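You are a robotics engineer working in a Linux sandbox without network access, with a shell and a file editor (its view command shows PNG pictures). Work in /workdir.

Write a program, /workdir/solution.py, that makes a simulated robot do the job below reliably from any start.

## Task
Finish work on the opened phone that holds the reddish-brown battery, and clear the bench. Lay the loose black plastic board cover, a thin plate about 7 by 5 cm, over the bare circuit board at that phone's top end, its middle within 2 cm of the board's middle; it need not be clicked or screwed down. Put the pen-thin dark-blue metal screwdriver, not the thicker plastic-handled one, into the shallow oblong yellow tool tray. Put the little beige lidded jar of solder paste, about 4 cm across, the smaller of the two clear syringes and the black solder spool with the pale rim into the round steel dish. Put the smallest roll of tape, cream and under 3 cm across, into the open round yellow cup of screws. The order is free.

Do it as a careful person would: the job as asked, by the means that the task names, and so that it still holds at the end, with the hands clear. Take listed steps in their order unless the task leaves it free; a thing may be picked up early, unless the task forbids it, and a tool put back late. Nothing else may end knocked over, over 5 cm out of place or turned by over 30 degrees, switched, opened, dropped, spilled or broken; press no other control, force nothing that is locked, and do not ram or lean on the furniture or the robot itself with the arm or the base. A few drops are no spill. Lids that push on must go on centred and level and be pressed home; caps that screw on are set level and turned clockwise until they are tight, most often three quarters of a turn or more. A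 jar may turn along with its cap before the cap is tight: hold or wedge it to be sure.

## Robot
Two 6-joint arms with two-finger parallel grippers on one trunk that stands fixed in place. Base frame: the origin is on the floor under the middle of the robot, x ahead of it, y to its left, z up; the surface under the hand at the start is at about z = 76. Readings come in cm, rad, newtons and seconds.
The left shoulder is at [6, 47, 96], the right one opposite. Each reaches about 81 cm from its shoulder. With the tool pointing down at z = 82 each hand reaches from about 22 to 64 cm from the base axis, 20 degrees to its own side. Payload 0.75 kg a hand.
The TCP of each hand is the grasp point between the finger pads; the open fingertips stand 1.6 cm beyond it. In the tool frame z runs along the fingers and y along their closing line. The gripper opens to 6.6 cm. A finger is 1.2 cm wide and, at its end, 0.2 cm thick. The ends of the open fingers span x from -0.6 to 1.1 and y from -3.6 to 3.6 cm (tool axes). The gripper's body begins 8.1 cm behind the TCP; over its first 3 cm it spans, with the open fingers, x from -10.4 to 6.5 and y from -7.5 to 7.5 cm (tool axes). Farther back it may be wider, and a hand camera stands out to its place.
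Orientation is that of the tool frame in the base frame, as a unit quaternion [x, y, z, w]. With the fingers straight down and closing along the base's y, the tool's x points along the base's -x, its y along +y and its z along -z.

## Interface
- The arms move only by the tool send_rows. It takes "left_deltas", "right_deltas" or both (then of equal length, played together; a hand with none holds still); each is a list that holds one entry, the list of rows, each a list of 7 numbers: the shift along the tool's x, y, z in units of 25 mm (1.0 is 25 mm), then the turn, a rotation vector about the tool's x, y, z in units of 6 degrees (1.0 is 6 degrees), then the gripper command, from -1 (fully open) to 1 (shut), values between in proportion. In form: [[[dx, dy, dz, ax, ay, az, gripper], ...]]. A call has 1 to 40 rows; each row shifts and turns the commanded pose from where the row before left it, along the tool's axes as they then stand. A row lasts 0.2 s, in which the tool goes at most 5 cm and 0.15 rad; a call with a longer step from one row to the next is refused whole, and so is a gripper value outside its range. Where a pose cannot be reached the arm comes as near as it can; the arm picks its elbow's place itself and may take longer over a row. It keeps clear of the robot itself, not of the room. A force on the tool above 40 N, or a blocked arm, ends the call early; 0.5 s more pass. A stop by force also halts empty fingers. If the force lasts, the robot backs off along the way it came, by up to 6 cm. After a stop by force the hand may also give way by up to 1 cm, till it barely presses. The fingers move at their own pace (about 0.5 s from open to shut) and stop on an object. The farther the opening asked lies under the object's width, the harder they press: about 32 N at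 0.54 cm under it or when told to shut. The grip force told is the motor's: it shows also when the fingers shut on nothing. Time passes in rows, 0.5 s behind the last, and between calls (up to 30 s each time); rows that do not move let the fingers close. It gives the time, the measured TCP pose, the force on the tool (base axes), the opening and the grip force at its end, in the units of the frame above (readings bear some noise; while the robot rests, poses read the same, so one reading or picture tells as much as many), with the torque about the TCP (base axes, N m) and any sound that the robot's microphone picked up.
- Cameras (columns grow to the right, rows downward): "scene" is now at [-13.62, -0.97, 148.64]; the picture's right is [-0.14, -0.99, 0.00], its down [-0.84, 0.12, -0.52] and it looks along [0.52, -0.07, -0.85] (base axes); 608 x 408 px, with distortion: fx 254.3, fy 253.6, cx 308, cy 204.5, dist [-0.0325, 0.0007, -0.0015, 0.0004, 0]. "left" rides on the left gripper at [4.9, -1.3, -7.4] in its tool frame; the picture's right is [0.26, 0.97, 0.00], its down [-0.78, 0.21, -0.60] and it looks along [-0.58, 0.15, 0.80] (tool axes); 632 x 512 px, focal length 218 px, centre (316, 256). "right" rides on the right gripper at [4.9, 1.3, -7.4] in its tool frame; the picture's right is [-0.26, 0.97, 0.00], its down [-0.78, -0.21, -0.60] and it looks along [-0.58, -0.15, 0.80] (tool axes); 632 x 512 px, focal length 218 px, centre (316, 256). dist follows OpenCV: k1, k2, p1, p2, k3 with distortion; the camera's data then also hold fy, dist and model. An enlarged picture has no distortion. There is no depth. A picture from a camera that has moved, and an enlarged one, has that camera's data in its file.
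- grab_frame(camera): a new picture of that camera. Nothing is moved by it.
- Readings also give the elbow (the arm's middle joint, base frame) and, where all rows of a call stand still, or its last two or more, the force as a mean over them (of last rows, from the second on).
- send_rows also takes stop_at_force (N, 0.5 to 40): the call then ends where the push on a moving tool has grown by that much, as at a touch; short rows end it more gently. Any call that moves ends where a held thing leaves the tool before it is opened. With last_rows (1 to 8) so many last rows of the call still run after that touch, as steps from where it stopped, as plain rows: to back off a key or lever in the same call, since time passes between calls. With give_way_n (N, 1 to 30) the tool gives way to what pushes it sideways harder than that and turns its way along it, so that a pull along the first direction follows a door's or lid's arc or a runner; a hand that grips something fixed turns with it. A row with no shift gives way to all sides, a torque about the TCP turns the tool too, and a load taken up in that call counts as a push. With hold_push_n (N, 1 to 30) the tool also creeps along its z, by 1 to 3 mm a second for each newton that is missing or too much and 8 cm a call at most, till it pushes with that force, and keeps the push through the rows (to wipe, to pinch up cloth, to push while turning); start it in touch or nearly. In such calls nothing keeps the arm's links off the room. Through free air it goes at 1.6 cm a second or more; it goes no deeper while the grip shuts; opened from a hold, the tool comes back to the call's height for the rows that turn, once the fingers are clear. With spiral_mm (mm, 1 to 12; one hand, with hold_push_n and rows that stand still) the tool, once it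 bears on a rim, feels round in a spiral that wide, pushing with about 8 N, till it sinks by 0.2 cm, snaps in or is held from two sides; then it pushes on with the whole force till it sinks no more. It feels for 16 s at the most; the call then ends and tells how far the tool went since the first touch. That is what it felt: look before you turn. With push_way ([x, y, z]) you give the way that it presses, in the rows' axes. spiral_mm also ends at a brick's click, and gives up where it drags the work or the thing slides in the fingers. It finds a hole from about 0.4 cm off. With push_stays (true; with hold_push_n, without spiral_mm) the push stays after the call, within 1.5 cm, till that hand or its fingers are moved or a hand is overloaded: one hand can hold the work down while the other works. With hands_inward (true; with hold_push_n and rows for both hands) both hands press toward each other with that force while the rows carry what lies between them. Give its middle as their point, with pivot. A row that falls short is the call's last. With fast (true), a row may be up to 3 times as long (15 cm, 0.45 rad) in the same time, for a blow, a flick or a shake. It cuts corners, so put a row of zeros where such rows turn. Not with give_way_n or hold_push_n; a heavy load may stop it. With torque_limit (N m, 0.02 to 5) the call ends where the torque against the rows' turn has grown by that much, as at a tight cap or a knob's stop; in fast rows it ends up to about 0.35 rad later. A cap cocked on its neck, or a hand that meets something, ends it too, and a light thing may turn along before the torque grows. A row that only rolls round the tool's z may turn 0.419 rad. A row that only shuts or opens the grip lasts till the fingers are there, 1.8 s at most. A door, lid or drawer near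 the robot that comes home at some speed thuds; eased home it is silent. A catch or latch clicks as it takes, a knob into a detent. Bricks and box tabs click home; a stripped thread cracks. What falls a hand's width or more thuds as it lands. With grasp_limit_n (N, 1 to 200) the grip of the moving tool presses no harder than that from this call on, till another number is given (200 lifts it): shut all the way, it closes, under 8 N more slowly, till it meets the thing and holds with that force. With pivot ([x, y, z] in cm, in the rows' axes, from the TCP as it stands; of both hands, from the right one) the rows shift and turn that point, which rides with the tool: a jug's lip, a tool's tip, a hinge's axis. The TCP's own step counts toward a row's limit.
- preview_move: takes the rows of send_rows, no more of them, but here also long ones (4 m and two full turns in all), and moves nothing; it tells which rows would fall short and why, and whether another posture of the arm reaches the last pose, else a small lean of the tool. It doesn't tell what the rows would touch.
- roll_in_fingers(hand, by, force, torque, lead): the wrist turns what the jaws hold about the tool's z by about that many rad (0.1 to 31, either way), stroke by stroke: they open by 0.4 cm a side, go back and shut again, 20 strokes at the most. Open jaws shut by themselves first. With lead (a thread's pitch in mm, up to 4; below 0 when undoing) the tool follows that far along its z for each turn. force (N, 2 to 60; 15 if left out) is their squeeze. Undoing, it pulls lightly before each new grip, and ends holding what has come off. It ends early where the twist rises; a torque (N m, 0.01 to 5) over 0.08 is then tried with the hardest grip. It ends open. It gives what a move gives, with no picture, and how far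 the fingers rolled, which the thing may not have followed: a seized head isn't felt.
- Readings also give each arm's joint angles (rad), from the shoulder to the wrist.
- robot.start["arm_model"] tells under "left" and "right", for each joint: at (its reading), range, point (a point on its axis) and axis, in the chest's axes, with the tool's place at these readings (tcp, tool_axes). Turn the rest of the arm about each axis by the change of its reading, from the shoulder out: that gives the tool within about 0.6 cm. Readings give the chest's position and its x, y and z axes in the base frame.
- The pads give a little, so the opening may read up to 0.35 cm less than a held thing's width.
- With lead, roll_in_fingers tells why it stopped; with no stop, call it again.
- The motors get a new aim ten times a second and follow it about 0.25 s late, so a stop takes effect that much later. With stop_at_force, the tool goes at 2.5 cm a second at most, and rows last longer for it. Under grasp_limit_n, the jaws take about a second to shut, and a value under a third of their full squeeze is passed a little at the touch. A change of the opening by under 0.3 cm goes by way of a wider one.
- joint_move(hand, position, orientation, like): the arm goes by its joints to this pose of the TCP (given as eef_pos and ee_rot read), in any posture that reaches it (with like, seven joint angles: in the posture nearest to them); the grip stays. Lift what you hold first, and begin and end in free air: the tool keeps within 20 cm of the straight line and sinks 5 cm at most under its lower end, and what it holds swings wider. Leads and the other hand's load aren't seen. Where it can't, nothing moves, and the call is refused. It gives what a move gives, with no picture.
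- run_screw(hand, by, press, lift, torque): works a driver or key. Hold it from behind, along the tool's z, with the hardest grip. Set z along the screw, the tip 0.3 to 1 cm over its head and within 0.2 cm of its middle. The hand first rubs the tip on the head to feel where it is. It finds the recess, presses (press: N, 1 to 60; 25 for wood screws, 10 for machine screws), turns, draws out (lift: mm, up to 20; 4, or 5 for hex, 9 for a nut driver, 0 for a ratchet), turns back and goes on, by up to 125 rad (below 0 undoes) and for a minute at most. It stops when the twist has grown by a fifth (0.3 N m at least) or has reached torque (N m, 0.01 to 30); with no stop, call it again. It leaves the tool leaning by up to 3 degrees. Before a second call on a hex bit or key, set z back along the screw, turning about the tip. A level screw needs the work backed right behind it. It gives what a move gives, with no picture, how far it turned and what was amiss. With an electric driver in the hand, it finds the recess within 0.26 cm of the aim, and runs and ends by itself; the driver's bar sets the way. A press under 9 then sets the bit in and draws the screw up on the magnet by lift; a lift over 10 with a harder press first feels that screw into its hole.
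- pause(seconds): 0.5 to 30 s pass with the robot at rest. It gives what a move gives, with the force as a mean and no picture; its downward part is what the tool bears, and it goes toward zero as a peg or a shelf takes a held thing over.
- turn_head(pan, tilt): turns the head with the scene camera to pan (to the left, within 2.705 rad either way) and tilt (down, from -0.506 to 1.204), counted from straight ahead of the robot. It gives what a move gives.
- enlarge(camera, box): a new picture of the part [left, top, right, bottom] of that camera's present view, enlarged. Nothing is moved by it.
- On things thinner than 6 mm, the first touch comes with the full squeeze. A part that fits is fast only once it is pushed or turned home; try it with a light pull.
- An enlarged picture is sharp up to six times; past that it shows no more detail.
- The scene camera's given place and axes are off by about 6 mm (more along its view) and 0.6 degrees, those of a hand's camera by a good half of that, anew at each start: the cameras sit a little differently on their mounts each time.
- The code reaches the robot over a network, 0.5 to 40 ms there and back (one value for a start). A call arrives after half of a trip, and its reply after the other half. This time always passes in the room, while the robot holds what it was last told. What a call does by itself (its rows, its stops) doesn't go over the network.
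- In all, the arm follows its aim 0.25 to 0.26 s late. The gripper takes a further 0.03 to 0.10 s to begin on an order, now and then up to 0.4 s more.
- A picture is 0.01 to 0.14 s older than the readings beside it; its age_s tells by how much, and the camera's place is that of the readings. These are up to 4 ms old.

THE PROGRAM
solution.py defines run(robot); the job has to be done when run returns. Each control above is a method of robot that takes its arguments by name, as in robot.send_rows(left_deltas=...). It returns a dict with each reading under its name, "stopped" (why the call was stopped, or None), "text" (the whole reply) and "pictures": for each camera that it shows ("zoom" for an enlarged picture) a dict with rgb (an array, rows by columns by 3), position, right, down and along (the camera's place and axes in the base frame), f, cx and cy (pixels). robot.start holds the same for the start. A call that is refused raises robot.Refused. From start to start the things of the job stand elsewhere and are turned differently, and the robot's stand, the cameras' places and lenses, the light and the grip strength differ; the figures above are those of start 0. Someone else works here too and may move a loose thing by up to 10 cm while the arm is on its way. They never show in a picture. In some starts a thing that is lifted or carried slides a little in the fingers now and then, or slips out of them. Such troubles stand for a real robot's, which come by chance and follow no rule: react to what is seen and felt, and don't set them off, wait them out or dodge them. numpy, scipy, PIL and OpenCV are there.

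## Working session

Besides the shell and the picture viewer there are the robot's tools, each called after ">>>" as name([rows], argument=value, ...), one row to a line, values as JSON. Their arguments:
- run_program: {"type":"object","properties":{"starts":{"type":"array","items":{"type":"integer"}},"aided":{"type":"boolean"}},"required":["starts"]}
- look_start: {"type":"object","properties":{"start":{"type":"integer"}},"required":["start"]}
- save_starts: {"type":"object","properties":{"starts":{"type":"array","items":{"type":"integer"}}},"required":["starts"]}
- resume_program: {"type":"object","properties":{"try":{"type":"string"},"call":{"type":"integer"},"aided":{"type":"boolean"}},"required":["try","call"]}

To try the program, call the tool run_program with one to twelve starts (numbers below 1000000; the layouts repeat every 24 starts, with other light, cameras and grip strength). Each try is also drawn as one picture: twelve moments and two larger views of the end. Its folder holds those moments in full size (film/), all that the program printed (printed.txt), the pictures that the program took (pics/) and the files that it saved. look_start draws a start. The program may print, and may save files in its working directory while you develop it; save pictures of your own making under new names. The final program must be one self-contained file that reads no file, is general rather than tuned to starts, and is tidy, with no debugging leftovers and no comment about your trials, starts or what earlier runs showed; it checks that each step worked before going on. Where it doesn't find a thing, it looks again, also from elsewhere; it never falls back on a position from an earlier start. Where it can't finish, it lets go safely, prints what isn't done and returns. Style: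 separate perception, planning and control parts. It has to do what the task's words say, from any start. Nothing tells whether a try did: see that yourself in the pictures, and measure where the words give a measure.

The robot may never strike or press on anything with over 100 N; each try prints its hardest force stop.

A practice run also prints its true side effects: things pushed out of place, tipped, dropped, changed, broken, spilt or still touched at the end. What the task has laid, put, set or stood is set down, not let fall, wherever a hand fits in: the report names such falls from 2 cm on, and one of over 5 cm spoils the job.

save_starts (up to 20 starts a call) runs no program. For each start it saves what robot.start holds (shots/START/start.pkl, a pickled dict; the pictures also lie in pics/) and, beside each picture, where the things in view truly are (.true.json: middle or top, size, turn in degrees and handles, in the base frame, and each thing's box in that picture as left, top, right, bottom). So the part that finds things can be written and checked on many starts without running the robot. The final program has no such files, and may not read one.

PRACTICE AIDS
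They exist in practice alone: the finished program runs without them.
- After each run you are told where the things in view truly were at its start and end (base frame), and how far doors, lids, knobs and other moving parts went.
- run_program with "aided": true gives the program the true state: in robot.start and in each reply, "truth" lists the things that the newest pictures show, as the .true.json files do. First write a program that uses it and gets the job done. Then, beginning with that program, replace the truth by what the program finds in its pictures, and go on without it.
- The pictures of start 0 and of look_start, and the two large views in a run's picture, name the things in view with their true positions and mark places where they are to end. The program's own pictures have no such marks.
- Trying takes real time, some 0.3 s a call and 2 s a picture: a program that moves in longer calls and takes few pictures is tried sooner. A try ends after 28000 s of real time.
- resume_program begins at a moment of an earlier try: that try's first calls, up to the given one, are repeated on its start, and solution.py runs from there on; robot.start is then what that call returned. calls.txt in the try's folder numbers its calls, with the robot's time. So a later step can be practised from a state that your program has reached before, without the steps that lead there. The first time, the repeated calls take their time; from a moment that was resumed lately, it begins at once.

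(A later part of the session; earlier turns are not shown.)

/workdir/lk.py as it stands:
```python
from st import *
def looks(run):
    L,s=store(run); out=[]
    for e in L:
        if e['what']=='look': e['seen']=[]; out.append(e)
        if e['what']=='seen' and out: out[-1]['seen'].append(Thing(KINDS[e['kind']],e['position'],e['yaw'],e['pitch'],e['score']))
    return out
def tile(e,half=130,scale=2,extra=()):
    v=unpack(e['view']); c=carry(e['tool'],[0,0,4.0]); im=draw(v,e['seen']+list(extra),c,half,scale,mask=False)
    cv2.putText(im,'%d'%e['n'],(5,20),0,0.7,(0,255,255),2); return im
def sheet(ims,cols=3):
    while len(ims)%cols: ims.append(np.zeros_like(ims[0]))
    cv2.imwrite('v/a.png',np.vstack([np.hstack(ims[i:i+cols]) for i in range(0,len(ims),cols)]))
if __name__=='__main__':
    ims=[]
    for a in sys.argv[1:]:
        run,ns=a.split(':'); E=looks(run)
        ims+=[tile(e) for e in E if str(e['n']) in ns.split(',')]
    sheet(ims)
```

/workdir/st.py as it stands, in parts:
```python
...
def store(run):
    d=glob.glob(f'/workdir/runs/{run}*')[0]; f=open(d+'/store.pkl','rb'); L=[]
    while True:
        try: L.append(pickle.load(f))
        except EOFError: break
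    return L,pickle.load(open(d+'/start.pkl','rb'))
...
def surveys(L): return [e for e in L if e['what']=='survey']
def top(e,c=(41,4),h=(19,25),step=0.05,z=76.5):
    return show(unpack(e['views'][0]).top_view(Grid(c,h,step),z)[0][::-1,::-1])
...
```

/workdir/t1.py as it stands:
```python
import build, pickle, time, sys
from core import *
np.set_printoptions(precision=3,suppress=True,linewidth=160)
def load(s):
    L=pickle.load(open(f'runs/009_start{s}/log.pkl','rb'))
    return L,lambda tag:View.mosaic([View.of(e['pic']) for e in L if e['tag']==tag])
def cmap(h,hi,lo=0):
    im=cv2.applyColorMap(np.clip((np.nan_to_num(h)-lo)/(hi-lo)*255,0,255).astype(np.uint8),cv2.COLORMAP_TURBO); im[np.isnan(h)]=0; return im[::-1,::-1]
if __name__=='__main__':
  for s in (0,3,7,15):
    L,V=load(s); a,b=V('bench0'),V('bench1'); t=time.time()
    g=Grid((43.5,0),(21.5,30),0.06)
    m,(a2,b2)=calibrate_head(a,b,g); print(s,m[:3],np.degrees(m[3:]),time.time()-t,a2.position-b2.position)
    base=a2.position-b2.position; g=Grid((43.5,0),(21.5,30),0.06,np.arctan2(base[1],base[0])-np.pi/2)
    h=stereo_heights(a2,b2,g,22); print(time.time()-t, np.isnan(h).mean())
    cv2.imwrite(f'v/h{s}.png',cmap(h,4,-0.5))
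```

>>> run_program(starts=[48,49,50,51,52,53,54,55], aided=true)

```text
start 48: the program did not end by itself; ended at 185 s after 113 calls; force stops 0; side effects: none; picture: runs/018_start48/film.png
truly, at the start (base frame, cm): board cover middle [30.0, 4.0, 76.1], turned -90.0 degrees; opened phone middle [38.8, 10.8, 76.4], turned -125.0 degrees; solder paste jar middle [26.5, 12.0, 77.4], turned -90.0 degrees; steel dish middle [27.8, -6.1, 77.8], turned -167.0 degrees; precision screwdriver middle [40.2, 0.4, 76.5], turned 68.0 degrees; tool tray middle [41.8, -8.6, 76.7], turned -90.0 degrees; solder spool middle [54.6, 0.9, 77.5], turned -90.0 degrees; small tape roll middle [36.4, 0.4, 76.5], turned -89.0 degrees; screw cup middle [41.2, 23.7, 77.7], turned -90.0 degrees; earbud wire middle [36.9, 30.0, 110.2]; earbud middle [37.0, 29.8, 104.9], turned -92.0 degrees; neckband pod middle [33.1, 31.1, 102.9], turned 138.0 degrees; neckband pod middle [36.8, 30.0, 117.2], turned -180.0 degrees; neckband earphones middle [34.2, 30.7, 118.6]; charging cable middle [40.8, 34.0, 104.4]; charging cable middle [47.0, 31.3, 109.8]
truly, at the end (base frame, cm): board cover middle [42.6, 7.3, 76.8], turned -124.0 degrees; opened phone middle [38.8, 10.8, 76.4], turned -125.0 degrees; solder paste jar middle [26.5, 12.0, 77.4], turned -90.0 degrees; steel dish middle [27.8, -6.1, 77.8], turned -167.0 degrees; precision screwdriver middle [41.6, -8.6, 77.2], turned 127.0 degrees; tool tray middle [41.8, -8.6, 76.7], turned -90.0 degrees; small syringe middle [50.8, 0.3, 77.5], turned -88.0 degrees; solder spool middle [54.6, 0.9, 77.5], turned -90.0 degrees; small tape roll middle [36.4, 0.2, 76.5], turned -88.0 degrees; screw cup middle [41.2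, 23.7, 77.7], turned -90.0 degrees; neckband pod middle [33.1, 31.1, 102.9], turned 138.0 degrees; earbud middle [37.0, 29.8, 104.9], turned -92.0 degrees; neckband earphones middle [34.2, 30.7, 118.6]; earbud wire middle [36.9, 30.0, 110.2]; neckband pod middle [36.8, 30.0, 117.2], turned -180.0 degrees; iron cord middle [26.2, -21.3, 75.6]
truly, parts that move: heat dial turns from -110 (shut) to 110 (open) degrees: -110 at the start, -110 to -110 on the way, -110 at the end; right bench drawer slides from 0 (shut) to 277 (open) mm: 0 at the start, 0 to 0 on the way, 0 at the end; phone power key slides from 0 (shut) to 1 (open) mm: -0 at the start, -0 to -0 on the way, -0 at the end; syringe plunger slides from 0 (shut) to 25 (open) mm: -0 at the start, -0 to -0 on the way, -0 at the end

start 49: the program ran to its end; ended at 594 s after 332 calls; force stops 0; side effects: none; picture: runs/018_start49/film.png
truly, at the start (base frame, cm): board cover middle [30.0, 4.0, 76.1], turned -90.0 degrees; opened phone middle [38.8, 10.8, 76.4], turned -125.0 degrees; solder paste jar middle [26.5, 12.0, 77.4], turned -90.0 degrees; steel dish middle [28.0, -8.9, 77.8], turned -173.0 degrees; precision screwdriver middle [40.2, 0.4, 76.5], turned 68.0 degrees; tool tray middle [41.8, -8.6, 76.7], turned -90.0 degrees; solder spool middle [54.6, 0.9, 77.5], turned -90.0 degrees; small tape roll middle [36.4, 0.4, 76.5], turned -89.0 degrees; screw cup middle [41.2, 23.7, 77.7], turned -90.0 degrees; earbud wire middle [36.9, 30.0, 110.2]; earbud middle [37.0, 29.8, 104.9], turned -92.0 degrees; neckband pod middle [36.8, 30.0, 117.2], turned -180.0 degrees; neckband pod middle [33.1, 31.1, 102.9], turned 138.0 degrees; neckband earphones middle [34.2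, 30.7, 118.6]; charging cable middle [40.8, 34.0, 104.4]; charging cable middle [47.0, 31.3, 109.8]
truly, at the end (base frame, cm): board cover middle [33.6, 5.1, 76.5], turned -100.0 degrees; opened phone middle [38.8, 10.8, 76.4], turned -125.0 degrees; solder paste jar middle [27.8, -10.8, 77.8], turned -102.0 degrees; steel dish middle [28.3, -8.7, 77.8], turned -171.0 degrees; precision screwdriver middle [41.7, -8.9, 77.2], turned 126.0 degrees; tool tray middle [41.8, -8.6, 76.7], turned -90.0 degrees; small syringe middle [26.2, -7.6, 76.9], turned -14.0 degrees; solder spool middle [28.2, -6.8, 77.9], turned -47.0 degrees; small tape roll middle [41.2, 24.2, 76.9], turned -39.0 degrees; screw cup middle [41.2, 23.7, 77.7], turned -90.0 degrees; neckband pod middle [33.1, 31.1, 102.9], turned 138.0 degrees; earbud middle [37.0, 29.8, 104.9], turned -92.0 degrees; neckband earphones middle [34.2, 30.7, 118.6]; earbud wire middle [36.9, 30.0, 110.2]; iron cord middle [26.2, -21.3, 75.6]; lid middle [27.8, -10.8, 78.9], turned -102.0 degrees
truly, parts that move: heat dial turns from -110 (shut) to 110 (open) degrees: -110 at the start, -110 to -110 on the way, -110 at the end; station power switch turns from 12 (shut) to -12 (open) degrees: 12 at the start, 12 to 12 on the way, 12 at the end; right bench drawer slides from 0 (shut) to 277 (open) mm: 0 at the start, 0 to 0 on the way, 0 at the end; syringe plunger slides from 0 (shut) to 25 (open) mm: -0 at the start, -0 to -0 on the way, -0 at the end
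Not done: the board cover to the opened phone (the board cover is nowhere to be seen).
[7, 1, 1, 1, 1, 1]

start 50: the program ran to its end; ended at 452 s after 242 calls; force stops 0; side effects: none; picture: runs/018_start50/film.png
truly, at the start (base frame, cm): board cover middle [30.0, 4.0, 76.1], turned -90.0 degrees; opened phone middle [38.8, 10.8, 76.4], turned -125.0 degrees; solder paste jar middle [26.5, 12.0, 77.4], turned -90.0 degrees; steel dish middle [27.8, -5.7, 77.8], turned 94.0 degrees; precision screwdriver middle [40.2, 0.4, 76.5], turned 68.0 degrees; tool tray middle [41.8, -8.6, 76.7], turned -90.0 degrees; small syringe middle [50.8, 0.3, 77.5], turned -88.0 degrees; solder spool middle [54.6, 0.9, 77.5], turned -90.0 degrees; small tape roll middle [36.4, 0.4, 76.5], turned -89.0 degrees; screw cup middle [41.2, 23.7, 77.7], turned -90.0 degrees; earbud middle [37.0, 29.8, 104.9], turned -92.0 degrees; neckband pod middle [33.1, 31.1, 102.9], turned 138.0 degrees; earbud wire middle [36.9, 30.0, 110.2]; charging cable middle [40.8, 34.0, 104.4]; charging cable middle [47.1, 32.2, 107.0]; charging cable middle [47.9, 33.1, 104.8]
truly, at the end (base frame, cm): board cover middle [42.4, 7.6, 77.0], turned -125.0 degrees; opened phone middle [38.8, 10.8, 76.4], turned -125.0 degrees; solder paste jar middle [25.4, -5.3, 77.8], turned -19.0 degrees; steel dish middle [28.0, -5.3, 77.8], turned 95.0 degrees; precision screwdriver middle [41.6, -8.9, 77.2], turned 127.0 degrees; tool tray middle [41.8, -8.6, 76.7], turned -90.0 degrees; small syringe middle [28.8, -3.8, 76.8], turned -105.0 degrees; solder spool middle [29.3, -6.2, 78.9], turned -151.0 degrees; small tape roll middle [41.2, 23.7, 77.0], turned -41.0 degrees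; screw cup middle [41.2, 23.7, 77.7], turned -90.0 degrees; neckband pod middle [33.1, 31.1, 102.9], turned 138.0 degrees; earbud middle [37.0, 29.8, 104.9], turned -92.0 degrees; earbud wire middle [36.9, 30.0, 110.2]; neckband earphones middle [34.2, 30.7, 118.6]; neckband pod middle [36.8, 30.0, 117.2], turned -180.0 degrees; iron cord middle [26.2, -21.3, 75.6]
truly, parts that move: right bench drawer slides from 0 (shut) to 277 (open) mm: 0 at the start, 0 to 0 on the way, 0 at the end; phone power key slides from 0 (shut) to 1 (open) mm: -0 at the start, -0 to -0 on the way, -0 at the end; syringe plunger slides from 0 (shut) to 25 (open) mm: -0 at the start, -0 to -0 on the way, 0 at the end
All six things are in their places.
[1, 1, 1, 1, 1, 1]

start 51: the program ran to its end; ended at 607 s after 314 calls; force stops 0; side effects: none; picture: runs/018_start51/film.png
truly, at the start (base frame, cm): board cover middle [30.0, -6.0, 76.1], turned -90.0 degrees; opened phone middle [38.8, 0.8, 76.4], turned -125.0 degrees; solder paste jar middle [26.5, 2.0, 77.4], turned -90.0 degrees; steel dish middle [27.2, -15.4, 77.8], turned 0.0 degrees; precision screwdriver middle [40.2, -9.6, 76.5], turned 68.0 degrees; tool tray middle [41.8, -18.6, 76.7], turned -90.0 degrees; small syringe middle [50.7, -9.7, 77.5], turned -88.0 degrees; solder spool middle [54.6, -9.1, 77.5], turned -90.0 degrees; small tape roll middle [36.4, -9.7, 76.5], turned -89.0 degrees; screw cup middle [41.2, 13.7, 77.7], turned -90.0 degrees; neckband pod middle [33.1, 21.0, 102.9], turned 138.0 degrees; earbud middle [37.0, 19.8, 104.9], turned -92.0 degrees; charging cable middle [40.8, 24.0, 104.4]; neckband pod middle [36.8, 20.0, 117.2], turned -180.0 degrees; neckband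 earphones middle [34.2, 20.7, 118.6]; lid middle [39.2, -25.7, 80.5], turned 75.0 degrees
truly, at the end (base frame, cm): board cover middle [42.9, -2.2, 76.8], turned -124.0 degrees; opened phone middle [39.0, 1.0, 76.4], turned -124.0 degrees; solder paste jar middle [24.6, -14.9, 77.8], turned -66.0 degrees; steel dish middle [27.1, -15.3, 77.8], turned 1.0 degrees; precision screwdriver middle [42.1, -18.9, 77.2], turned 124.0 degrees; tool tray middle [42.8, -19.0, 76.7], turned -95.0 degrees; small syringe middle [27.5, -17.6, 76.8], turned -92.0 degrees; solder spool middle [28.2, -14.4, 77.9], turned -69.0 degrees; small tape roll middle [41.9, 14.7, 77.1], turned -133.0 degrees; screw cup middle [41.2, 13.7, 77.7], turned -90.0 degrees; neckband pod middle [33.1, 21.0, 102.9], turned 138.0 degrees; earbud middle [37.0, 19.8, 104.9], turned -92.0 degrees; neckband earphones middle [34.2, 20.7, 118.6]; earbud wire middle [36.9, 20.0, 110.2]; lid middle [24.6, -14.9, 78.9], turned -66.0 degrees; neckband pod middle [36.8, 20.0, 117.2], turned -180.0 degrees
truly, parts that move: station power switch turns from 12 (shut) to -12 (open) degrees: 12 at the start, 12 to 12 on the way, 12 at the end; heat dial turns from -110 (shut) to 110 (open) degrees: -110 at the start, -110 to -110 on the way, -110 at the end; tweezer leg turns from 0 (shut) to 2 (open) degrees: -0 at the start, -0 to -0 on the way, -0 at the end; tweezer leg turns from 0 (shut) to 2 (open) degrees: -0 at the start, -0 to -0 on the way, -0 at the end; right bench drawer slides from 0 (shut) to 277 (open) mm: 0 at the start, 0 to 0 on the way, 0 at the end; syringe plunger slides from 0 (shut) to 25 (open) mm: -0 at the start, -0 to -0 on the way, -0 at the end
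All six things are in their places.
[1, 1, 1, 1, 1, 4]

start 52: the program ran to its end; ended at 488 s after 263 calls; force stops 0; side effects: none; picture: runs/018_start52/film.png
truly, at the start (base frame, cm): board cover middle [30.0, 4.0, 76.1], turned -90.0 degrees; opened phone middle [38.8, 10.8, 76.4], turned -125.0 degrees; solder paste jar middle [26.5, 12.0, 77.4], turned -90.0 degrees; steel dish middle [27.9, -8.0, 77.8], turned 88.0 degrees; precision screwdriver middle [40.2, 0.4, 76.5], turned 68.0 degrees; tool tray middle [41.8, -8.6, 76.7], turned -90.0 degrees; small syringe middle [50.8, 0.3, 77.5], turned -88.0 degrees; solder spool middle [54.6, 0.9, 77.5], turned -90.0 degrees; small tape roll middle [36.4, 0.3, 76.5], turned -89.0 degrees; screw cup middle [41.2, 23.7, 77.7], turned -90.0 degrees; earbud middle [37.0, 29.8, 104.9], turned -92.0 degrees; neckband pod middle [33.1, 31.0, 102.9], turned 138.0 degrees; charging cable middle [40.8, 34.0, 104.4]; neckband pod middle [36.8, 30.0, 117.2], turned -180.0 degrees; charging cable middle [47.1, 32.2, 107.0]; neckband earphones middle [34.2, 30.7, 118.6]
truly, at the end (base frame, cm): board cover middle [42.7, 7.7, 77.0], turned -125.0 degrees; opened phone middle [39.0, 11.0, 76.4], turned -124.0 degrees; solder paste jar middle [29.0, -5.6, 77.8], turned -61.0 degrees; steel dish middle [29.0, -8.0, 77.8], turned 93.0 degrees; precision screwdriver middle [41.5, -8.6, 77.1], turned 53.0 degrees; tool tray middle [41.8, -8.6, 76.7], turned -90.0 degrees; small syringe middle [26.9, -9.3, 76.8], turned -160.0 degrees; solder spool middle [30.5, -9.1, 77.9], turned 166.0 degrees; small tape roll middle [41.2, 23.8, 77.0], turned -42.0 degrees; screw cup middle [41.2,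 23.7, 77.7], turned -90.0 degrees; neckband pod middle [33.1, 31.0, 102.9], turned 138.0 degrees; earbud middle [37.0, 29.8, 104.9], turned -92.0 degrees; neckband earphones middle [34.2, 30.7, 118.6]; iron cord middle [26.2, -21.4, 75.6]; soldering iron middle [31.2, -38.4, 78.6], turned -110.0 degrees; charging cable middle [40.8, 34.0, 104.4]
truly, parts that move: right bench drawer slides from 0 (shut) to 277 (open) mm: 0 at the start, 0 to 0 on the way, 0 at the end; phone power key slides from 0 (shut) to 1 (open) mm: -0 at the start, -0 to -0 on the way, -0 at the end; syringe plunger slides from 0 (shut) to 25 (open) mm: -0 at the start, -0 to -0 on the way, 0 at the end
All six things are in their places.
[1, 1, 1, 2, 1, 1]

start 53: the program ran to its end; ended at 450 s after 239 calls; force stops 0; side effects: none; picture: runs/018_start53/film.png
truly, at the start (base frame, cm): board cover middle [30.0, 4.0, 76.1], turned -90.0 degrees; opened phone middle [38.8, 10.8, 76.4], turned -125.0 degrees; solder paste jar middle [26.5, 12.0, 77.4], turned -90.0 degrees; steel dish middle [28.1, -6.3, 77.8], turned -177.0 degrees; precision screwdriver middle [40.2, 0.4, 76.5], turned 68.0 degrees; tool tray middle [41.8, -8.6, 76.7], turned -90.0 degrees; small syringe middle [50.8, 0.3, 77.5], turned -88.0 degrees; solder spool middle [54.6, 0.9, 77.5], turned -90.0 degrees; small tape roll middle [36.4, 0.4, 76.5], turned -89.0 degrees; screw cup middle [41.2, 23.7, 77.7], turned -90.0 degrees; neckband pod middle [33.1, 31.1, 102.9], turned 138.0 degrees; earbud middle [37.0, 29.8, 104.9], turned -92.0 degrees; earbud wire middle [36.9, 30.0, 110.2]; charging cable middle [40.8, 34.0, 104.4]; neckband earphones middle [34.2, 30.7, 118.6]; charging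 cable middle [47.0, 31.3, 109.8]
truly, at the end (base frame, cm): board cover middle [42.5, 7.7, 77.0], turned -125.0 degrees; opened phone middle [38.8, 10.8, 76.4], turned -125.0 degrees; solder paste jar middle [30.8, -6.1, 77.8], turned -150.0 degrees; steel dish middle [28.3, -6.4, 77.8], turned -177.0 degrees; precision screwdriver middle [41.3, -9.1, 77.1], turned 126.0 degrees; tool tray middle [41.7, -8.6, 76.7], turned -90.0 degrees; small syringe middle [28.7, -8.7, 76.8], turned -94.0 degrees; solder spool middle [26.7, -5.8, 77.9], turned 17.0 degrees; small tape roll middle [41.9, 24.3, 77.1], turned -25.0 degrees; screw cup middle [41.1, 23.7, 77.7], turned -90.0 degrees; neckband pod middle [33.1, 31.1, 102.9], turned 138.0 degrees; earbud middle [37.0, 29.8, 104.9], turned -92.0 degrees; iron cord middle [26.2, -21.3, 75.6]; charging cable middle [40.8, 34.0, 104.4]; soldering iron middle [31.2, -38.4, 78.6], turned -110.0 degrees; phone plug middle [31.2, 29.6, 76.3], turned 2.0 degrees
truly, parts that move: phone power key slides from 0 (shut) to 1 (open) mm: -0 at the start, -0 to -0 on the way, -0 at the end; syringe plunger slides from 0 (shut) to 25 (open) mm: -0 at the start, -0 to -0 on the way, 0 at the end; right bench drawer slides from 0 (shut) to 277 (open) mm: 0 at the start, 0 to 0 on the way, 0 at the end
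All six things are in their places.
[1, 1, 1, 1, 1, 1]

start 54: the program ran to its end; ended at 564 s after 303 calls; force stops 0; side effects: none; picture: runs/018_start54/film.png
truly, at the start (base frame, cm): board cover middle [30.0, 4.0, 76.1], turned -90.0 degrees; opened phone middle [38.8, 10.8, 76.4], turned -125.0 degrees; solder paste jar middle [26.5, 12.0, 77.4], turned -90.0 degrees; steel dish middle [28.3, -5.7, 77.8], turned -5.0 degrees; precision screwdriver middle [40.2, 0.4, 76.5], turned 68.0 degrees; tool tray middle [41.8, -8.6, 76.7], turned -90.0 degrees; small syringe middle [50.8, 0.3, 77.5], turned -88.0 degrees; solder spool middle [54.6, 0.9, 77.5], turned -90.0 degrees; small tape roll middle [36.4, 0.3, 76.5], turned -89.0 degrees; screw cup middle [41.2, 23.7, 77.7], turned -90.0 degrees; earbud middle [37.0, 29.8, 104.9], turned -92.0 degrees; neckband pod middle [33.1, 31.0, 102.9], turned 138.0 degrees; earbud wire middle [36.9, 30.0, 110.2]; lid middle [39.2, -15.7, 80.5], turned 75.0 degrees; charging cable middle [40.8, 34.0, 104.4]; flux tub middle [39.2, -15.7, 79.4], turned 75.0 degrees
truly, at the end (base frame, cm): board cover middle [42.5, 7.6, 76.8], turned -123.0 degrees; opened phone middle [38.5, 11.0, 76.4], turned -125.0 degrees; solder paste jar middle [26.0, -4.5, 77.8], turned -88.0 degrees; steel dish middle [28.3, -5.2, 77.8], turned -3.0 degrees; precision screwdriver middle [41.8, -8.6, 77.1], turned 178.0 degrees; tool tray middle [41.8, -8.6, 76.7], turned -90.0 degrees; small syringe middle [28.7, -7.5, 76.8], turned -95.0 degrees; solder spool middle [30.0, -4.2, 77.9], turned -127.0 degrees; small tape roll middle [41.8, 24.5, 77.1], turned -53.0 degrees; screw cup middle [41.2, 23.7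, 77.7], turned -90.0 degrees; neckband pod middle [33.1, 31.0, 102.9], turned 138.0 degrees; iron cord middle [26.2, -21.4, 75.6]; soldering iron middle [31.2, -38.4, 78.6], turned -110.0 degrees; charging cable middle [40.8, 34.0, 104.4]; phone plug middle [31.2, 29.6, 76.3], turned 2.0 degrees; lid middle [26.0, -4.5, 78.9], turned -88.0 degrees
truly, parts that move: right bench drawer slides from 0 (shut) to 277 (open) mm: 0 at the start, 0 to 0 on the way, 0 at the end; syringe plunger slides from 0 (shut) to 25 (open) mm: -0 at the start, -0 to -0 on the way, 0 at the end; phone power key slides from 0 (shut) to 1 (open) mm: -0 at the start, -0 to -0 on the way, -0 at the end
All six things are in their places.
[2, 2, 1, 1, 1, 1]

start 55: the program ran to its end; ended at 451 s after 244 calls; force stops 0; side effects: none; picture: runs/018_start55/film.png
truly, at the start (base frame, cm): board cover middle [30.0, -1.0, 76.1], turned -90.0 degrees; opened phone middle [38.8, 5.8, 76.4], turned -125.0 degrees; solder paste jar middle [26.5, 7.0, 77.4], turned -90.0 degrees; steel dish middle [27.2, -12.6, 77.8], turned -90.0 degrees; precision screwdriver middle [40.2, -4.6, 76.5], turned 68.0 degrees; tool tray middle [41.8, -13.6, 76.7], turned -90.0 degrees; small syringe middle [50.8, -4.7, 77.5], turned -88.0 degrees; solder spool middle [54.6, -4.1, 77.5], turned -90.0 degrees; small tape roll middle [36.4, -4.6, 76.5], turned -89.0 degrees; screw cup middle [41.2, 18.7, 77.7], turned -90.0 degrees; earbud middle [37.0, 24.8, 104.9], turned -92.0 degrees; neckband pod middle [33.1, 26.1, 102.9], turned 138.0 degrees; earbud wire middle [36.9, 25.0, 110.2]; charging cable middle [40.8, 29.0, 104.4]; neckband earphones middle [34.2, 25.7, 118.6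]; charging cable middle [47.0, 26.3, 109.8]
truly, at the end (base frame, cm): board cover middle [42.9, 2.6, 76.8], turned -126.0 degrees; opened phone middle [38.8, 5.8, 76.4], turned -125.0 degrees; solder paste jar middle [28.1, -9.8, 77.8], turned -93.0 degrees; steel dish middle [27.1, -12.2, 77.8], turned -89.0 degrees; precision screwdriver middle [41.2, -13.9, 77.3], turned 127.0 degrees; tool tray middle [41.8, -13.6, 76.7], turned -90.0 degrees; small syringe middle [25.1, -11.0, 76.8], turned -20.0 degrees; solder spool middle [27.7, -13.4, 77.9], turned 166.0 degrees; small tape roll middle [41.6, 18.8, 77.1], turned -12.0 degrees; screw cup middle [41.2, 18.7, 77.7], turned -90.0 degrees; neckband pod middle [33.1, 26.1, 102.9], turned 138.0 degrees; iron cord middle [26.2, -26.3, 75.6]; syringe plunger middle [24.6, -12.3, 76.9], slid to 0.0 (shut 0.0, open 2.5); charging cable middle [40.8, 29.0, 104.4]; lid middle [28.1, -9.8, 78.9], turned -93.0 degrees; phone plug middle [31.2, 24.6, 76.3], turned 2.0 degrees
truly, parts that move: right bench drawer slides from 0 (shut) to 277 (open) mm: 0 at the start, 0 to 0 on the way, 0 at the end; syringe plunger slides from 0 (shut) to 25 (open) mm: -0 at the start, -0 to -0 on the way, 0 at the end
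All six things are in their places.
[1, 1, 1, 1, 1, 1]
```

```bash
cd /workdir; tail -5 runs/018_start48/printed.txt; tail -8 runs/018_start48/log.txt | cut -c1-220; tail -3 runs/018_start48/calls.txt | cut -c1-200; ls -la runs/018_start48; free -m; grep END runs/018_*/log.txt
```

```text
[113 184]   found board cover [42.53  7.31 76.7 ] yaw 57.3 pitch 0.0 sc 0.52 [0.52]
[113 184]   found screwdriver [41.7  -8.43 77.28] yaw 35.5 pitch 0.0 sc 0.55 [0.55, 0.42, 0.36, 0.34, 0.29]
[113 184]   found tool tray [41.78 -8.58 76.  ] yaw -0.3 pitch 0.0 sc 0.58 [0.58]
[113 184]   found small tape roll [36.36  0.18 76.  ] yaw 0.0 pitch 0.0 sc 0.87 [0.87, 0.22, 0.24, 0.18, 0.15]
[113 184] ATTEMPT small tape roll 1
[113 184]   found small syringe [50.01  0.29 77.46] yaw 2.0 pitch 18.3 sc 0.66 [0.66, 0.36, 0.28, 0.15, 0.24]
[113 184]   found solder paste jar [26.56 11.98 76.  ] yaw 0.0 pitch 0.0 sc 0.64 [0.64]
[113 184]   found solder spool [54.97  0.4  76.  ] yaw 0.0 pitch 0.0 sc 0.84 [0.84]
111 184.6 s enlarge
112 184.7 s enlarge
113 184.7 s enlarge
total 11280
drwxr-xr-x  4 agent agent    4096 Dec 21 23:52 .
drwxr-xr-x 52 agent agent    4096 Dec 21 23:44 ..
-rw-r--r--  1 agent agent    2264 Jan  1  1970 calls.txt
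drwxr-xr-x  2 agent agent    4096 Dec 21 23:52 film
-rw-r--r--  1 agent agent 1516397 Jan  1  1970 film.png
-rw-r--r--  1 agent agent    9670 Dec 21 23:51 log.txt
drwxr-xr-x  2 agent agent    4096 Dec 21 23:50 pics
-rw-r--r--  1 agent agent       0 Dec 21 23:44 printed.txt
-rw-r--r--  1 agent agent      95 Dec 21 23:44 solution.py
-rw-r--r--  1 agent agent 2692936 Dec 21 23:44 start.pkl
-rw-r--r--  1 agent agent 7298899 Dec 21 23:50 store.pkl
               total        used        free      shared  buff/cache   available
Mem:            3987         343        3544          13         321        3643
Swap:              0           0           0
runs/018_start49/log.txt:[332 594] END real 1077 cpu 272
runs/018_start50/log.txt:[242 452] END real 953 cpu 218
runs/018_start51/log.txt:[314 607] END real 1193 cpu 306
runs/018_start52/log.txt:[263 488] END real 1036 cpu 243
runs/018_start53/log.txt:[239 449] END real 972 cpu 225
runs/018_start54/log.txt:[303 563] END real 1107 cpu 270
runs/018_start55/log.txt:[244 451] END real 943 cpu 226
```

```bash
cd /workdir; grep -v "found" runs/018_start49/log.txt | sed -n 1,60p | cut -c1-200; grep "found.*cover" runs/018_start49/log.txt | cut -c1-200
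```

```text
[2 2]   grip left (6.6,) -> 6.6 0.0 [ 31.02  16.82 110.42] tilt 0.7->128 xh 179.7 F [0.6, -0.4, -1.7]
[4 4]   grip left (4.6,) -> 4.59 0.0 [ 31.    16.82 110.43] tilt 0.7->141 xh 179.7 F [1.0, -0.5, -2.4]
[6 5]   grip left (2.2,) -> 2.2 0.2 [ 30.98  16.81 110.44] tilt 0.7->141 xh 179.7 F [1.3, -1.3, -1.5]
[7 5] mount left [-0.17 -0.24 -0.11] 9.2s
[8 19]   move left [  3.  26. 104.] tilt 0.0->81 xh 82.6 off [0.05 0.11 0.25] [-0.8  0.1  0.1] F [0.7, -9.5, 5.4] gap 2.2
[10 20]   grip right (6.6,) -> 6.61 0.0 [ 32.98 -12.94 102.73] tilt 0.6->-126 xh 180.0 F [2.3, 2.8, 0.4]
[12 22]   grip right (4.6,) -> 4.6 0.1 [ 33.03 -12.97 102.74] tilt 0.6->-111 xh 180.0 F [6.5, 7.4, 4.7]
[14 23]   grip right (2.2,) -> 2.19 0.0 [ 33.02 -12.97 102.75] tilt 0.6->-126 xh 180.0 F [0.9, 2.7, -1.0]
[15 23] mount right [-0.13 -0.34 -0.11] 9.9s
[16 37]   move right [  3. -26. 104.] tilt 0.0->98 xh -82.6 off [ 0.15 -0.06  0.38] [ 0.8  0.2 -0.3] F [1.3, 10.6, 5.4] gap 2.19
[46 48] SURVEY 1 gain [0.81 0.81 0.86] 1.1s
[46 48] head error [-0.39  0.36 -0.48 -0.   -0.    0.01] 505216 8.3s
[46 48] ATTEMPT board cover 1
[46 48] PLAN board cover left costs 0.60 0.88 pick [29.85  4.21 77.49] tilt 10.0->90 xh -89.6 put [42.64  7.59 78.69] tilt 10.0->55 xh -125.0 [ 3.89 -3.33  1.2 ] 1.3s
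[47 74]   grip left (6.5,) -> 6.51 0.0 [  3.    26.31 104.26] tilt 1.1->-98 xh 82.5 F [1.3, -3.7, 0.8]
[48 82]   move left [29.85  4.21 82.49] tilt 10.0->90 xh -89.6 off [ 0.11  0.05 -0.03] [-0.2 -0.1  0.2] F [-1.8, 2.9, 4.1] gap 6.51
[49 82]   look left  (491, 429, 327) jump 0.76 4.2 res 0.00 0.0 at [29.46  3.72 82.3 ] tilt 7.0->93 xh -86.3 0.7s
[49 82]   confirm board cover [29.89  4.07 76.  ] yaw 90.0 pitch 0.0 sc 0.65 | from board cover [29.85  4.1  76.  ] yaw 90.4 pitch 0.0 sc 0.58 [(49, [30.0, 4.0, 76.1], -90.0, 0)] 0.0s
[50 84]   move left [29.89  4.18 79.29] tilt 10.0->89 xh -90.0 off [-0.1  -0.07  0.21] [-0.1  0.2  0.1] F [0.7, -1.1, 5.0] gap 6.51
[51 84]   look left  (355, 308, 208) jump 0.00 0.1 res 0.00 0.0 at [29.79  4.11 79.51] tilt 9.8->91 xh -89.9 0.5s
[51 84]   confirm board cover [29.89  4.07 76.  ] yaw 90.0 pitch 0.0 sc 0.65 | from board cover [29.89  4.07 76.  ] yaw 90.0 pitch 0.0 sc 0.65 [(51, [30.0, 4.0, 76.1], -90.0, 0)] 0.0s
[52 86]   move left [29.89  4.18 78.14] tilt 10.0->89 xh -90.0 off [-0.15  0.    0.  ] [-0.2  0.3  0. ] F [0.2, 0.1, 5.1] gap 6.51
[55 91]   grip left (0, 12) -> 5.02 10.0 [29.93  4.2  77.69] tilt 9.8->88 xh -90.0 F [-6.9, 13.5, 7.5]
[56 93]   move left [29.93  4.2  79.29] tilt 9.8->88 xh -90.0 off [-0.07  0.1  -0.26] [0.2 0.1 0.1] F [1.8, -2.8, -7.2] gap 5.02
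[57 96] STOPPED send_rows stopped in row 14 (left hand): the held thing left the tool; the commanded pose is now the measured one
[57 96] TROUBLE in follow : the left arm stopped: stopped in row 14 (left hand): the held thing left the tool; the commanded pose is now the measured one
[59 98]   grip left (0, 12) -> 0.0 5.7 [40.45  7.02 80.71] tilt 10.2->62 xh -120.3 F [-8.6, 9.8, -1.4]
[61 100]   grip left (5.55,) -> 5.52 0.0 [40.46  7.01 80.73] tilt 10.3->61 xh -120.3 F [-1.2, 2.2, -0.1]
[62 102]   move left [40.46  7.01 85.73] tilt 10.3->61 xh -120.3 off [-0.14  0.07 -0.37] [ 0.3  0.6 -0.2] F [-1.7, 2.6, -7.9] gap 5.52
[63 102]   look left  (490, 292, 352) jump 0.20 0.1 res 0.03 0.1 at [40.18  7.23 85.37] tilt 10.3->65 xh -120.7 0.9s
[63 102] TROUBLE in run : the left arm stopped: stopped in row 14 (left hand): the held thing left the tool; the commanded pose is now the measured one
[63 102] TROUBLE in attempt : the left arm stopped: stopped in row 14 (left hand): the held thing left the tool; the commanded pose is now the measured one
[64 110]   move left [  3.  26. 104.] tilt 0.0->83 xh 82.6 off [0.02 0.11 0.37] [-0.6 -0.3  0.2] F [-0.2, -9.8, 7.2] gap 5.52
[76 114] SURVEY 2 gain [0.79 0.8  0.86] 0.9s
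[76 114] ATTEMPT board cover 2
[88 124] SURVEY 3 gain [0.82 0.83 0.89] 1.2s
[100 135] SURVEY 4 gain [0.79 0.81 0.86] 0.9s
[101 145]   move left [31.  9. 92.] tilt 0.0->124 xh 180.0 off [-0.09 -0.08 -0.15] [ 0.2  0.2 -0.1] F [0.7, -1.9, 5.3] gap 5.52
[102 145]   look left  (600, 303, 532) jump 0.16 0.4 res 0.03 0.2 at [30.96  8.92 92.  ] tilt 0.6->174 xh 179.9 0.8s
[102 145]   find None | from board cover  1.2s
[103 152]   move left [  3.  26. 104.] tilt 0.0->83 xh 82.6 off [ 0.1  -0.04  0.13] [-0.3 -0.4  0.2] F [-0.6, -11.8, 4.5] gap 5.52
[104 157]   move right [31. -9. 92.] tilt 0.0->56 xh 180.0 off [ 0.1  -0.17 -0.1 ] [-0.1  0.  -0.5] F [1.2, 2.2, 4.9] gap 2.19
[105 157]   look right  (392, 243, 327) jump 0.39 3.8 res 0.00 0.0 at [31.06 -9.55 91.98] tilt 2.3->-178 xh 176.5 0.7s
[105 157]   find None | from board cover  1.2s
[106 164]   move right [  3. -26. 104.] tilt 0.0->98 xh -82.6 off [-0.08 -0.   -0.02] [ 0.  -0.1 -0.3] F [-0.8, 11.3, 5.1] gap 2.19
[107 169]   move right [42. -9. 92.] tilt 0.0->46 xh 180.0 off [-0.11 -0.14  0.11] [-0.1  0.1 -0.1] F [-1.3, -0.4, 5.3] gap 2.19
[108 169]   look right  (267, 127, 166) jump 0.15 0.2 res 0.02 0.0 at [41.8  -9.03 92.11] tilt 0.2->-76 xh 179.9 0.7s
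[108 169]   find None | from board cover  1.2s
[109 176]   move right [  3. -26. 104.] tilt 0.0->98 xh -82.6 off [-0.09  0.03  0.14] [ 0.2  0.4 -0. ] F [0.7, 10.9, 2.8] gap 2.19
[109 176] TROUBLE in attempt : the board cover is nowhere to be seen
[121 180] SURVEY 5 gain [0.79 0.81 0.86] 0.9s
[121 180] ATTEMPT board cover 5
[133 190] SURVEY 6 gain [0.82 0.83 0.89] 1.2s
[145 200] SURVEY 7 gain [0.81 0.81 0.86] 1.1s
[146 210]   move left [31.  9. 92.] tilt 0.0->123 xh 180.0 off [-0.07 -0.12  0.11] [-0.1 -0.2 -0.3] F [1.5, -4.0, 5.4] gap 5.52
[147 210]   look left  (616, 294, 528) jump 0.02 0.1 res 0.01 0.1 at [30.91  8.86 92.11] tilt 0.2->-30 xh 179.7 0.6s
[147 210]   find None | from board cover  1.1s
[148 217]   move left [  3.  26. 104.] tilt 0.0->83 xh 82.6 off [-0.01  0.09  0.06] [-0.2  0.1 -0. ] F [0.9, -10.9, 3.5] gap 5.52
[149 222]   move right [31. -9. 92.] tilt 0.0->57 xh 180.0 off [-0.08 -0.12 -0.11] [ 0.1 -0.1 -0.2] F [1.7, 2.9, 5.3] gap 2.19
[150 222]   look right  (398, 246, 337) jump 0.07 0.2 res 0.02 0.1 at [30.98 -9.16 91.89] tilt 0.1->134 xh 179.8 0.6s
[46 48]   found1 board cover [29.85  4.1  76.  ] yaw 90.4 pitch 0.0 sc 0.58 [0.58, 0.13]
[76 114]   found board cover NONE [0.27, 0.15, 0.11]
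[88 124]   found board cover NONE [0.27, 0.16]
[100 135]   found board cover NONE [0.12, 0.26, 0.15]
[121 180]   found board cover NONE [0.3, 0.17, 0.15, 0.17]
[133 190]   found board cover NONE [0.23, 0.18]
[145 200]   found board cover NONE [0.25, 0.21]
[166 254]   found board cover NONE [0.29, 0.15, 0.14, 0.16]
[201 323]   found board cover [33.84  4.95 76.  ] yaw 76.1 pitch 0.0 sc 0.48 [0.48, 0.12, 0.16]
[234 395]   found board cover [33.69  5.14 76.  ] yaw 77.7 pitch 0.0 sc 0.46 [0.46, 0.12, 0.17]
[267 460]   found board cover [33.71  5.14 76.  ] yaw 77.7 pitch 0.0 sc 0.46 [0.46, 0.14, 0.16]
[299 530]   found board cover [33.67  5.16 76.  ] yaw 78.8 pitch 0.0 sc 0.46 [0.46, 0.11, 0.16]
[332 594]   found board cover [33.67  5.18 76.  ] yaw 78.8 pitch 0.0 sc 0.45 [0.45, 0.17, 0.12]
```

```bash
cd /workdir; cat > t37.py <<'E'
from st import *
run=sys.argv[1]; c=tuple(map(float,sys.argv[2].split(','))); h=float(sys.argv[3]); L,s=store(run); S=surveys(L)
ims=[top(S[int(i)-1],c,(h,h),2*h/440,76.5) for i in sys.argv[4].split(',')]
from lk import sheet
sheet(ims,min(3,len(ims)))
E
python3 t37.py 018_start49 36,5 9 1,2,9; python3 - <<'E'
from st import *
L,s=store('018_start49')
for e in L:
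    if e['what']=='look' and 'board cover' in e['truth']: print(e['n'],e['truth']['board cover'])
E
```

```text
49 {'name': 'board cover', 'centre': [30.0, 4.0, 76.1], 'size': [7.0, 5.0, 0.2], 'yaw': -90.0, 'tilt': 0, 'foot_top_z': [76.0, 76.2]}
51 {'name': 'board cover', 'centre': [30.0, 4.0, 76.1], 'size': [7.0, 5.0, 0.2], 'yaw': -90.0, 'tilt': 0, 'foot_top_z': [76.0, 76.2]}
63 {'name': 'board cover', 'centre': [34.7, 5.8, 76.7], 'size': [7.0, 5.0, 0.2], 'yaw': -102.0, 'tilt': 9, 'foot_top_z': [76.0, 77.5]}
102 {'name': 'board cover', 'centre': [34.7, 5.8, 76.7], 'size': [7.0, 5.0, 0.2], 'yaw': -102.0, 'tilt': 9, 'foot_top_z': [76.0, 77.5]}
105 {'name': 'board cover', 'centre': [34.7, 5.8, 76.7], 'size': [7.0, 5.0, 0.2], 'yaw': -102.0, 'tilt': 9, 'foot_top_z': [76.0, 77.5]}
108 {'name': 'board cover', 'centre': [34.7, 5.8, 76.7], 'size': [7.0, 5.0, 0.2], 'yaw': -102.0, 'tilt': 9, 'foot_top_z': [76.0, 77.5]}
147 {'name': 'board cover', 'centre': [34.7, 5.8, 76.7], 'size': [7.0, 5.0, 0.2], 'yaw': -102.0, 'tilt': 9, 'foot_top_z': [76.0, 77.5]}
150 {'name': 'board cover', 'centre': [34.7, 5.8, 76.7], 'size': [7.0, 5.0, 0.2], 'yaw': -102.0, 'tilt': 9, 'foot_top_z': [76.0, 77.5]}
153 {'name': 'board cover', 'centre': [34.7, 5.8, 76.7], 'size': [7.0, 5.0, 0.2], 'yaw': -102.0, 'tilt': 9, 'foot_top_z': [76.0, 77.5]}
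169 {'name': 'board cover', 'centre': [34.7, 5.8, 76.7], 'size': [7.0, 5.0, 0.2], 'yaw': -102.0, 'tilt': 9, 'foot_top_z': [76.0, 77.5]}
171 {'name': 'board cover', 'centre': [34.7, 5.8, 76.7], 'size': [7.0, 5.0, 0.2], 'yaw': -102.0, 'tilt': 9, 'foot_top_z': [76.0, 77.5]}
180 {'name': 'board cover', 'centre': [33.8, 4.9, 76.5], 'size': [7.0, 5.0, 0.2], 'yaw': -101.0, 'tilt': 6, 'foot_top_z': [76.0, 77.1]}
188 {'name': 'board cover', 'centre': [33.8, 4.9, 76.5], 'size': [7.0, 5.0, 0.2], 'yaw': -101.0, 'tilt': 6, 'foot_top_z': [76.0, 77.1]}
204 {'name': 'board cover', 'centre': [33.8, 4.9, 76.5], 'size': [7.0, 5.0, 0.2], 'yaw': -101.0, 'tilt': 6, 'foot_top_z': [76.0, 77.1]}
206 {'name': 'board cover', 'centre': [33.8, 4.9, 76.5], 'size': [7.0, 5.0, 0.2], 'yaw': -101.0, 'tilt': 6, 'foot_top_z': [76.0, 77.1]}
214 {'name': 'board cover', 'centre': [33.6, 5.1, 76.5], 'size': [7.0, 5.0, 0.2], 'yaw': -100.0, 'tilt': 6, 'foot_top_z': [76.0, 77.1]}
221 {'name': 'board cover', 'centre': [33.6, 5.1, 76.5], 'size': [7.0, 5.0, 0.2], 'yaw': -100.0, 'tilt': 6, 'foot_top_z': [76.0, 77.1]}
237 {'name': 'board cover', 'centre': [33.6, 5.1, 76.5], 'size': [7.0, 5.0, 0.2], 'yaw': -100.0, 'tilt': 6, 'foot_top_z': [76.0, 77.1]}
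239 {'name': 'board cover', 'centre': [33.6, 5.1, 76.5], 'size': [7.0, 5.0, 0.2], 'yaw': -100.0, 'tilt': 6, 'foot_top_z': [76.0, 77.1]}
246 {'name': 'board cover', 'centre': [33.6, 5.1, 76.5], 'size': [7.0, 5.0, 0.2], 'yaw': -100.0, 'tilt': 6, 'foot_top_z': [76.0, 77.1]}
254 {'name': 'board cover', 'centre': [33.6, 5.1, 76.5], 'size': [7.0, 5.0, 0.2], 'yaw': -100.0, 'tilt': 6, 'foot_top_z': [76.0, 77.1]}
270 {'name': 'board cover', 'centre': [33.6, 5.1, 76.5], 'size': [7.0, 5.0, 0.2], 'yaw': -100.0, 'tilt': 6, 'foot_top_z': [76.0, 77.1]}
272 {'name': 'board cover', 'centre': [33.6, 5.1, 76.5], 'size': [7.0, 5.0, 0.2], 'yaw': -100.0, 'tilt': 6, 'foot_top_z': [76.0, 77.1]}
279 {'name': 'board cover', 'centre': [33.6, 5.1, 76.5], 'size': [7.0, 5.0, 0.2], 'yaw': -100.0, 'tilt': 6, 'foot_top_z': [76.0, 77.1]}
286 {'name': 'board cover', 'centre': [33.6, 5.1, 76.5], 'size': [7.0, 5.0, 0.2], 'yaw': -100.0, 'tilt': 6, 'foot_top_z': [76.0, 77.1]}
302 {'name': 'board cover', 'centre': [33.6, 5.1, 76.5], 'size': [7.0, 5.0, 0.2], 'yaw': -100.0, 'tilt': 6, 'foot_top_z': [76.0, 77.1]}
304 {'name': 'board cover', 'centre': [33.6, 5.1, 76.5], 'size': [7.0, 5.0, 0.2], 'yaw': -100.0, 'tilt': 6, 'foot_top_z': [76.0, 77.1]}
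310 {'name': 'board cover', 'centre': [33.6, 5.1, 76.5], 'size': [7.0, 5.0, 0.2], 'yaw': -100.0, 'tilt': 6, 'foot_top_z': [76.0, 77.1]}
319 {'name': 'board cover', 'centre': [33.6, 5.1, 76.5], 'size': [7.0, 5.0, 0.2], 'yaw': -100.0, 'tilt': 6, 'foot_top_z': [76.0, 77.1]}
```

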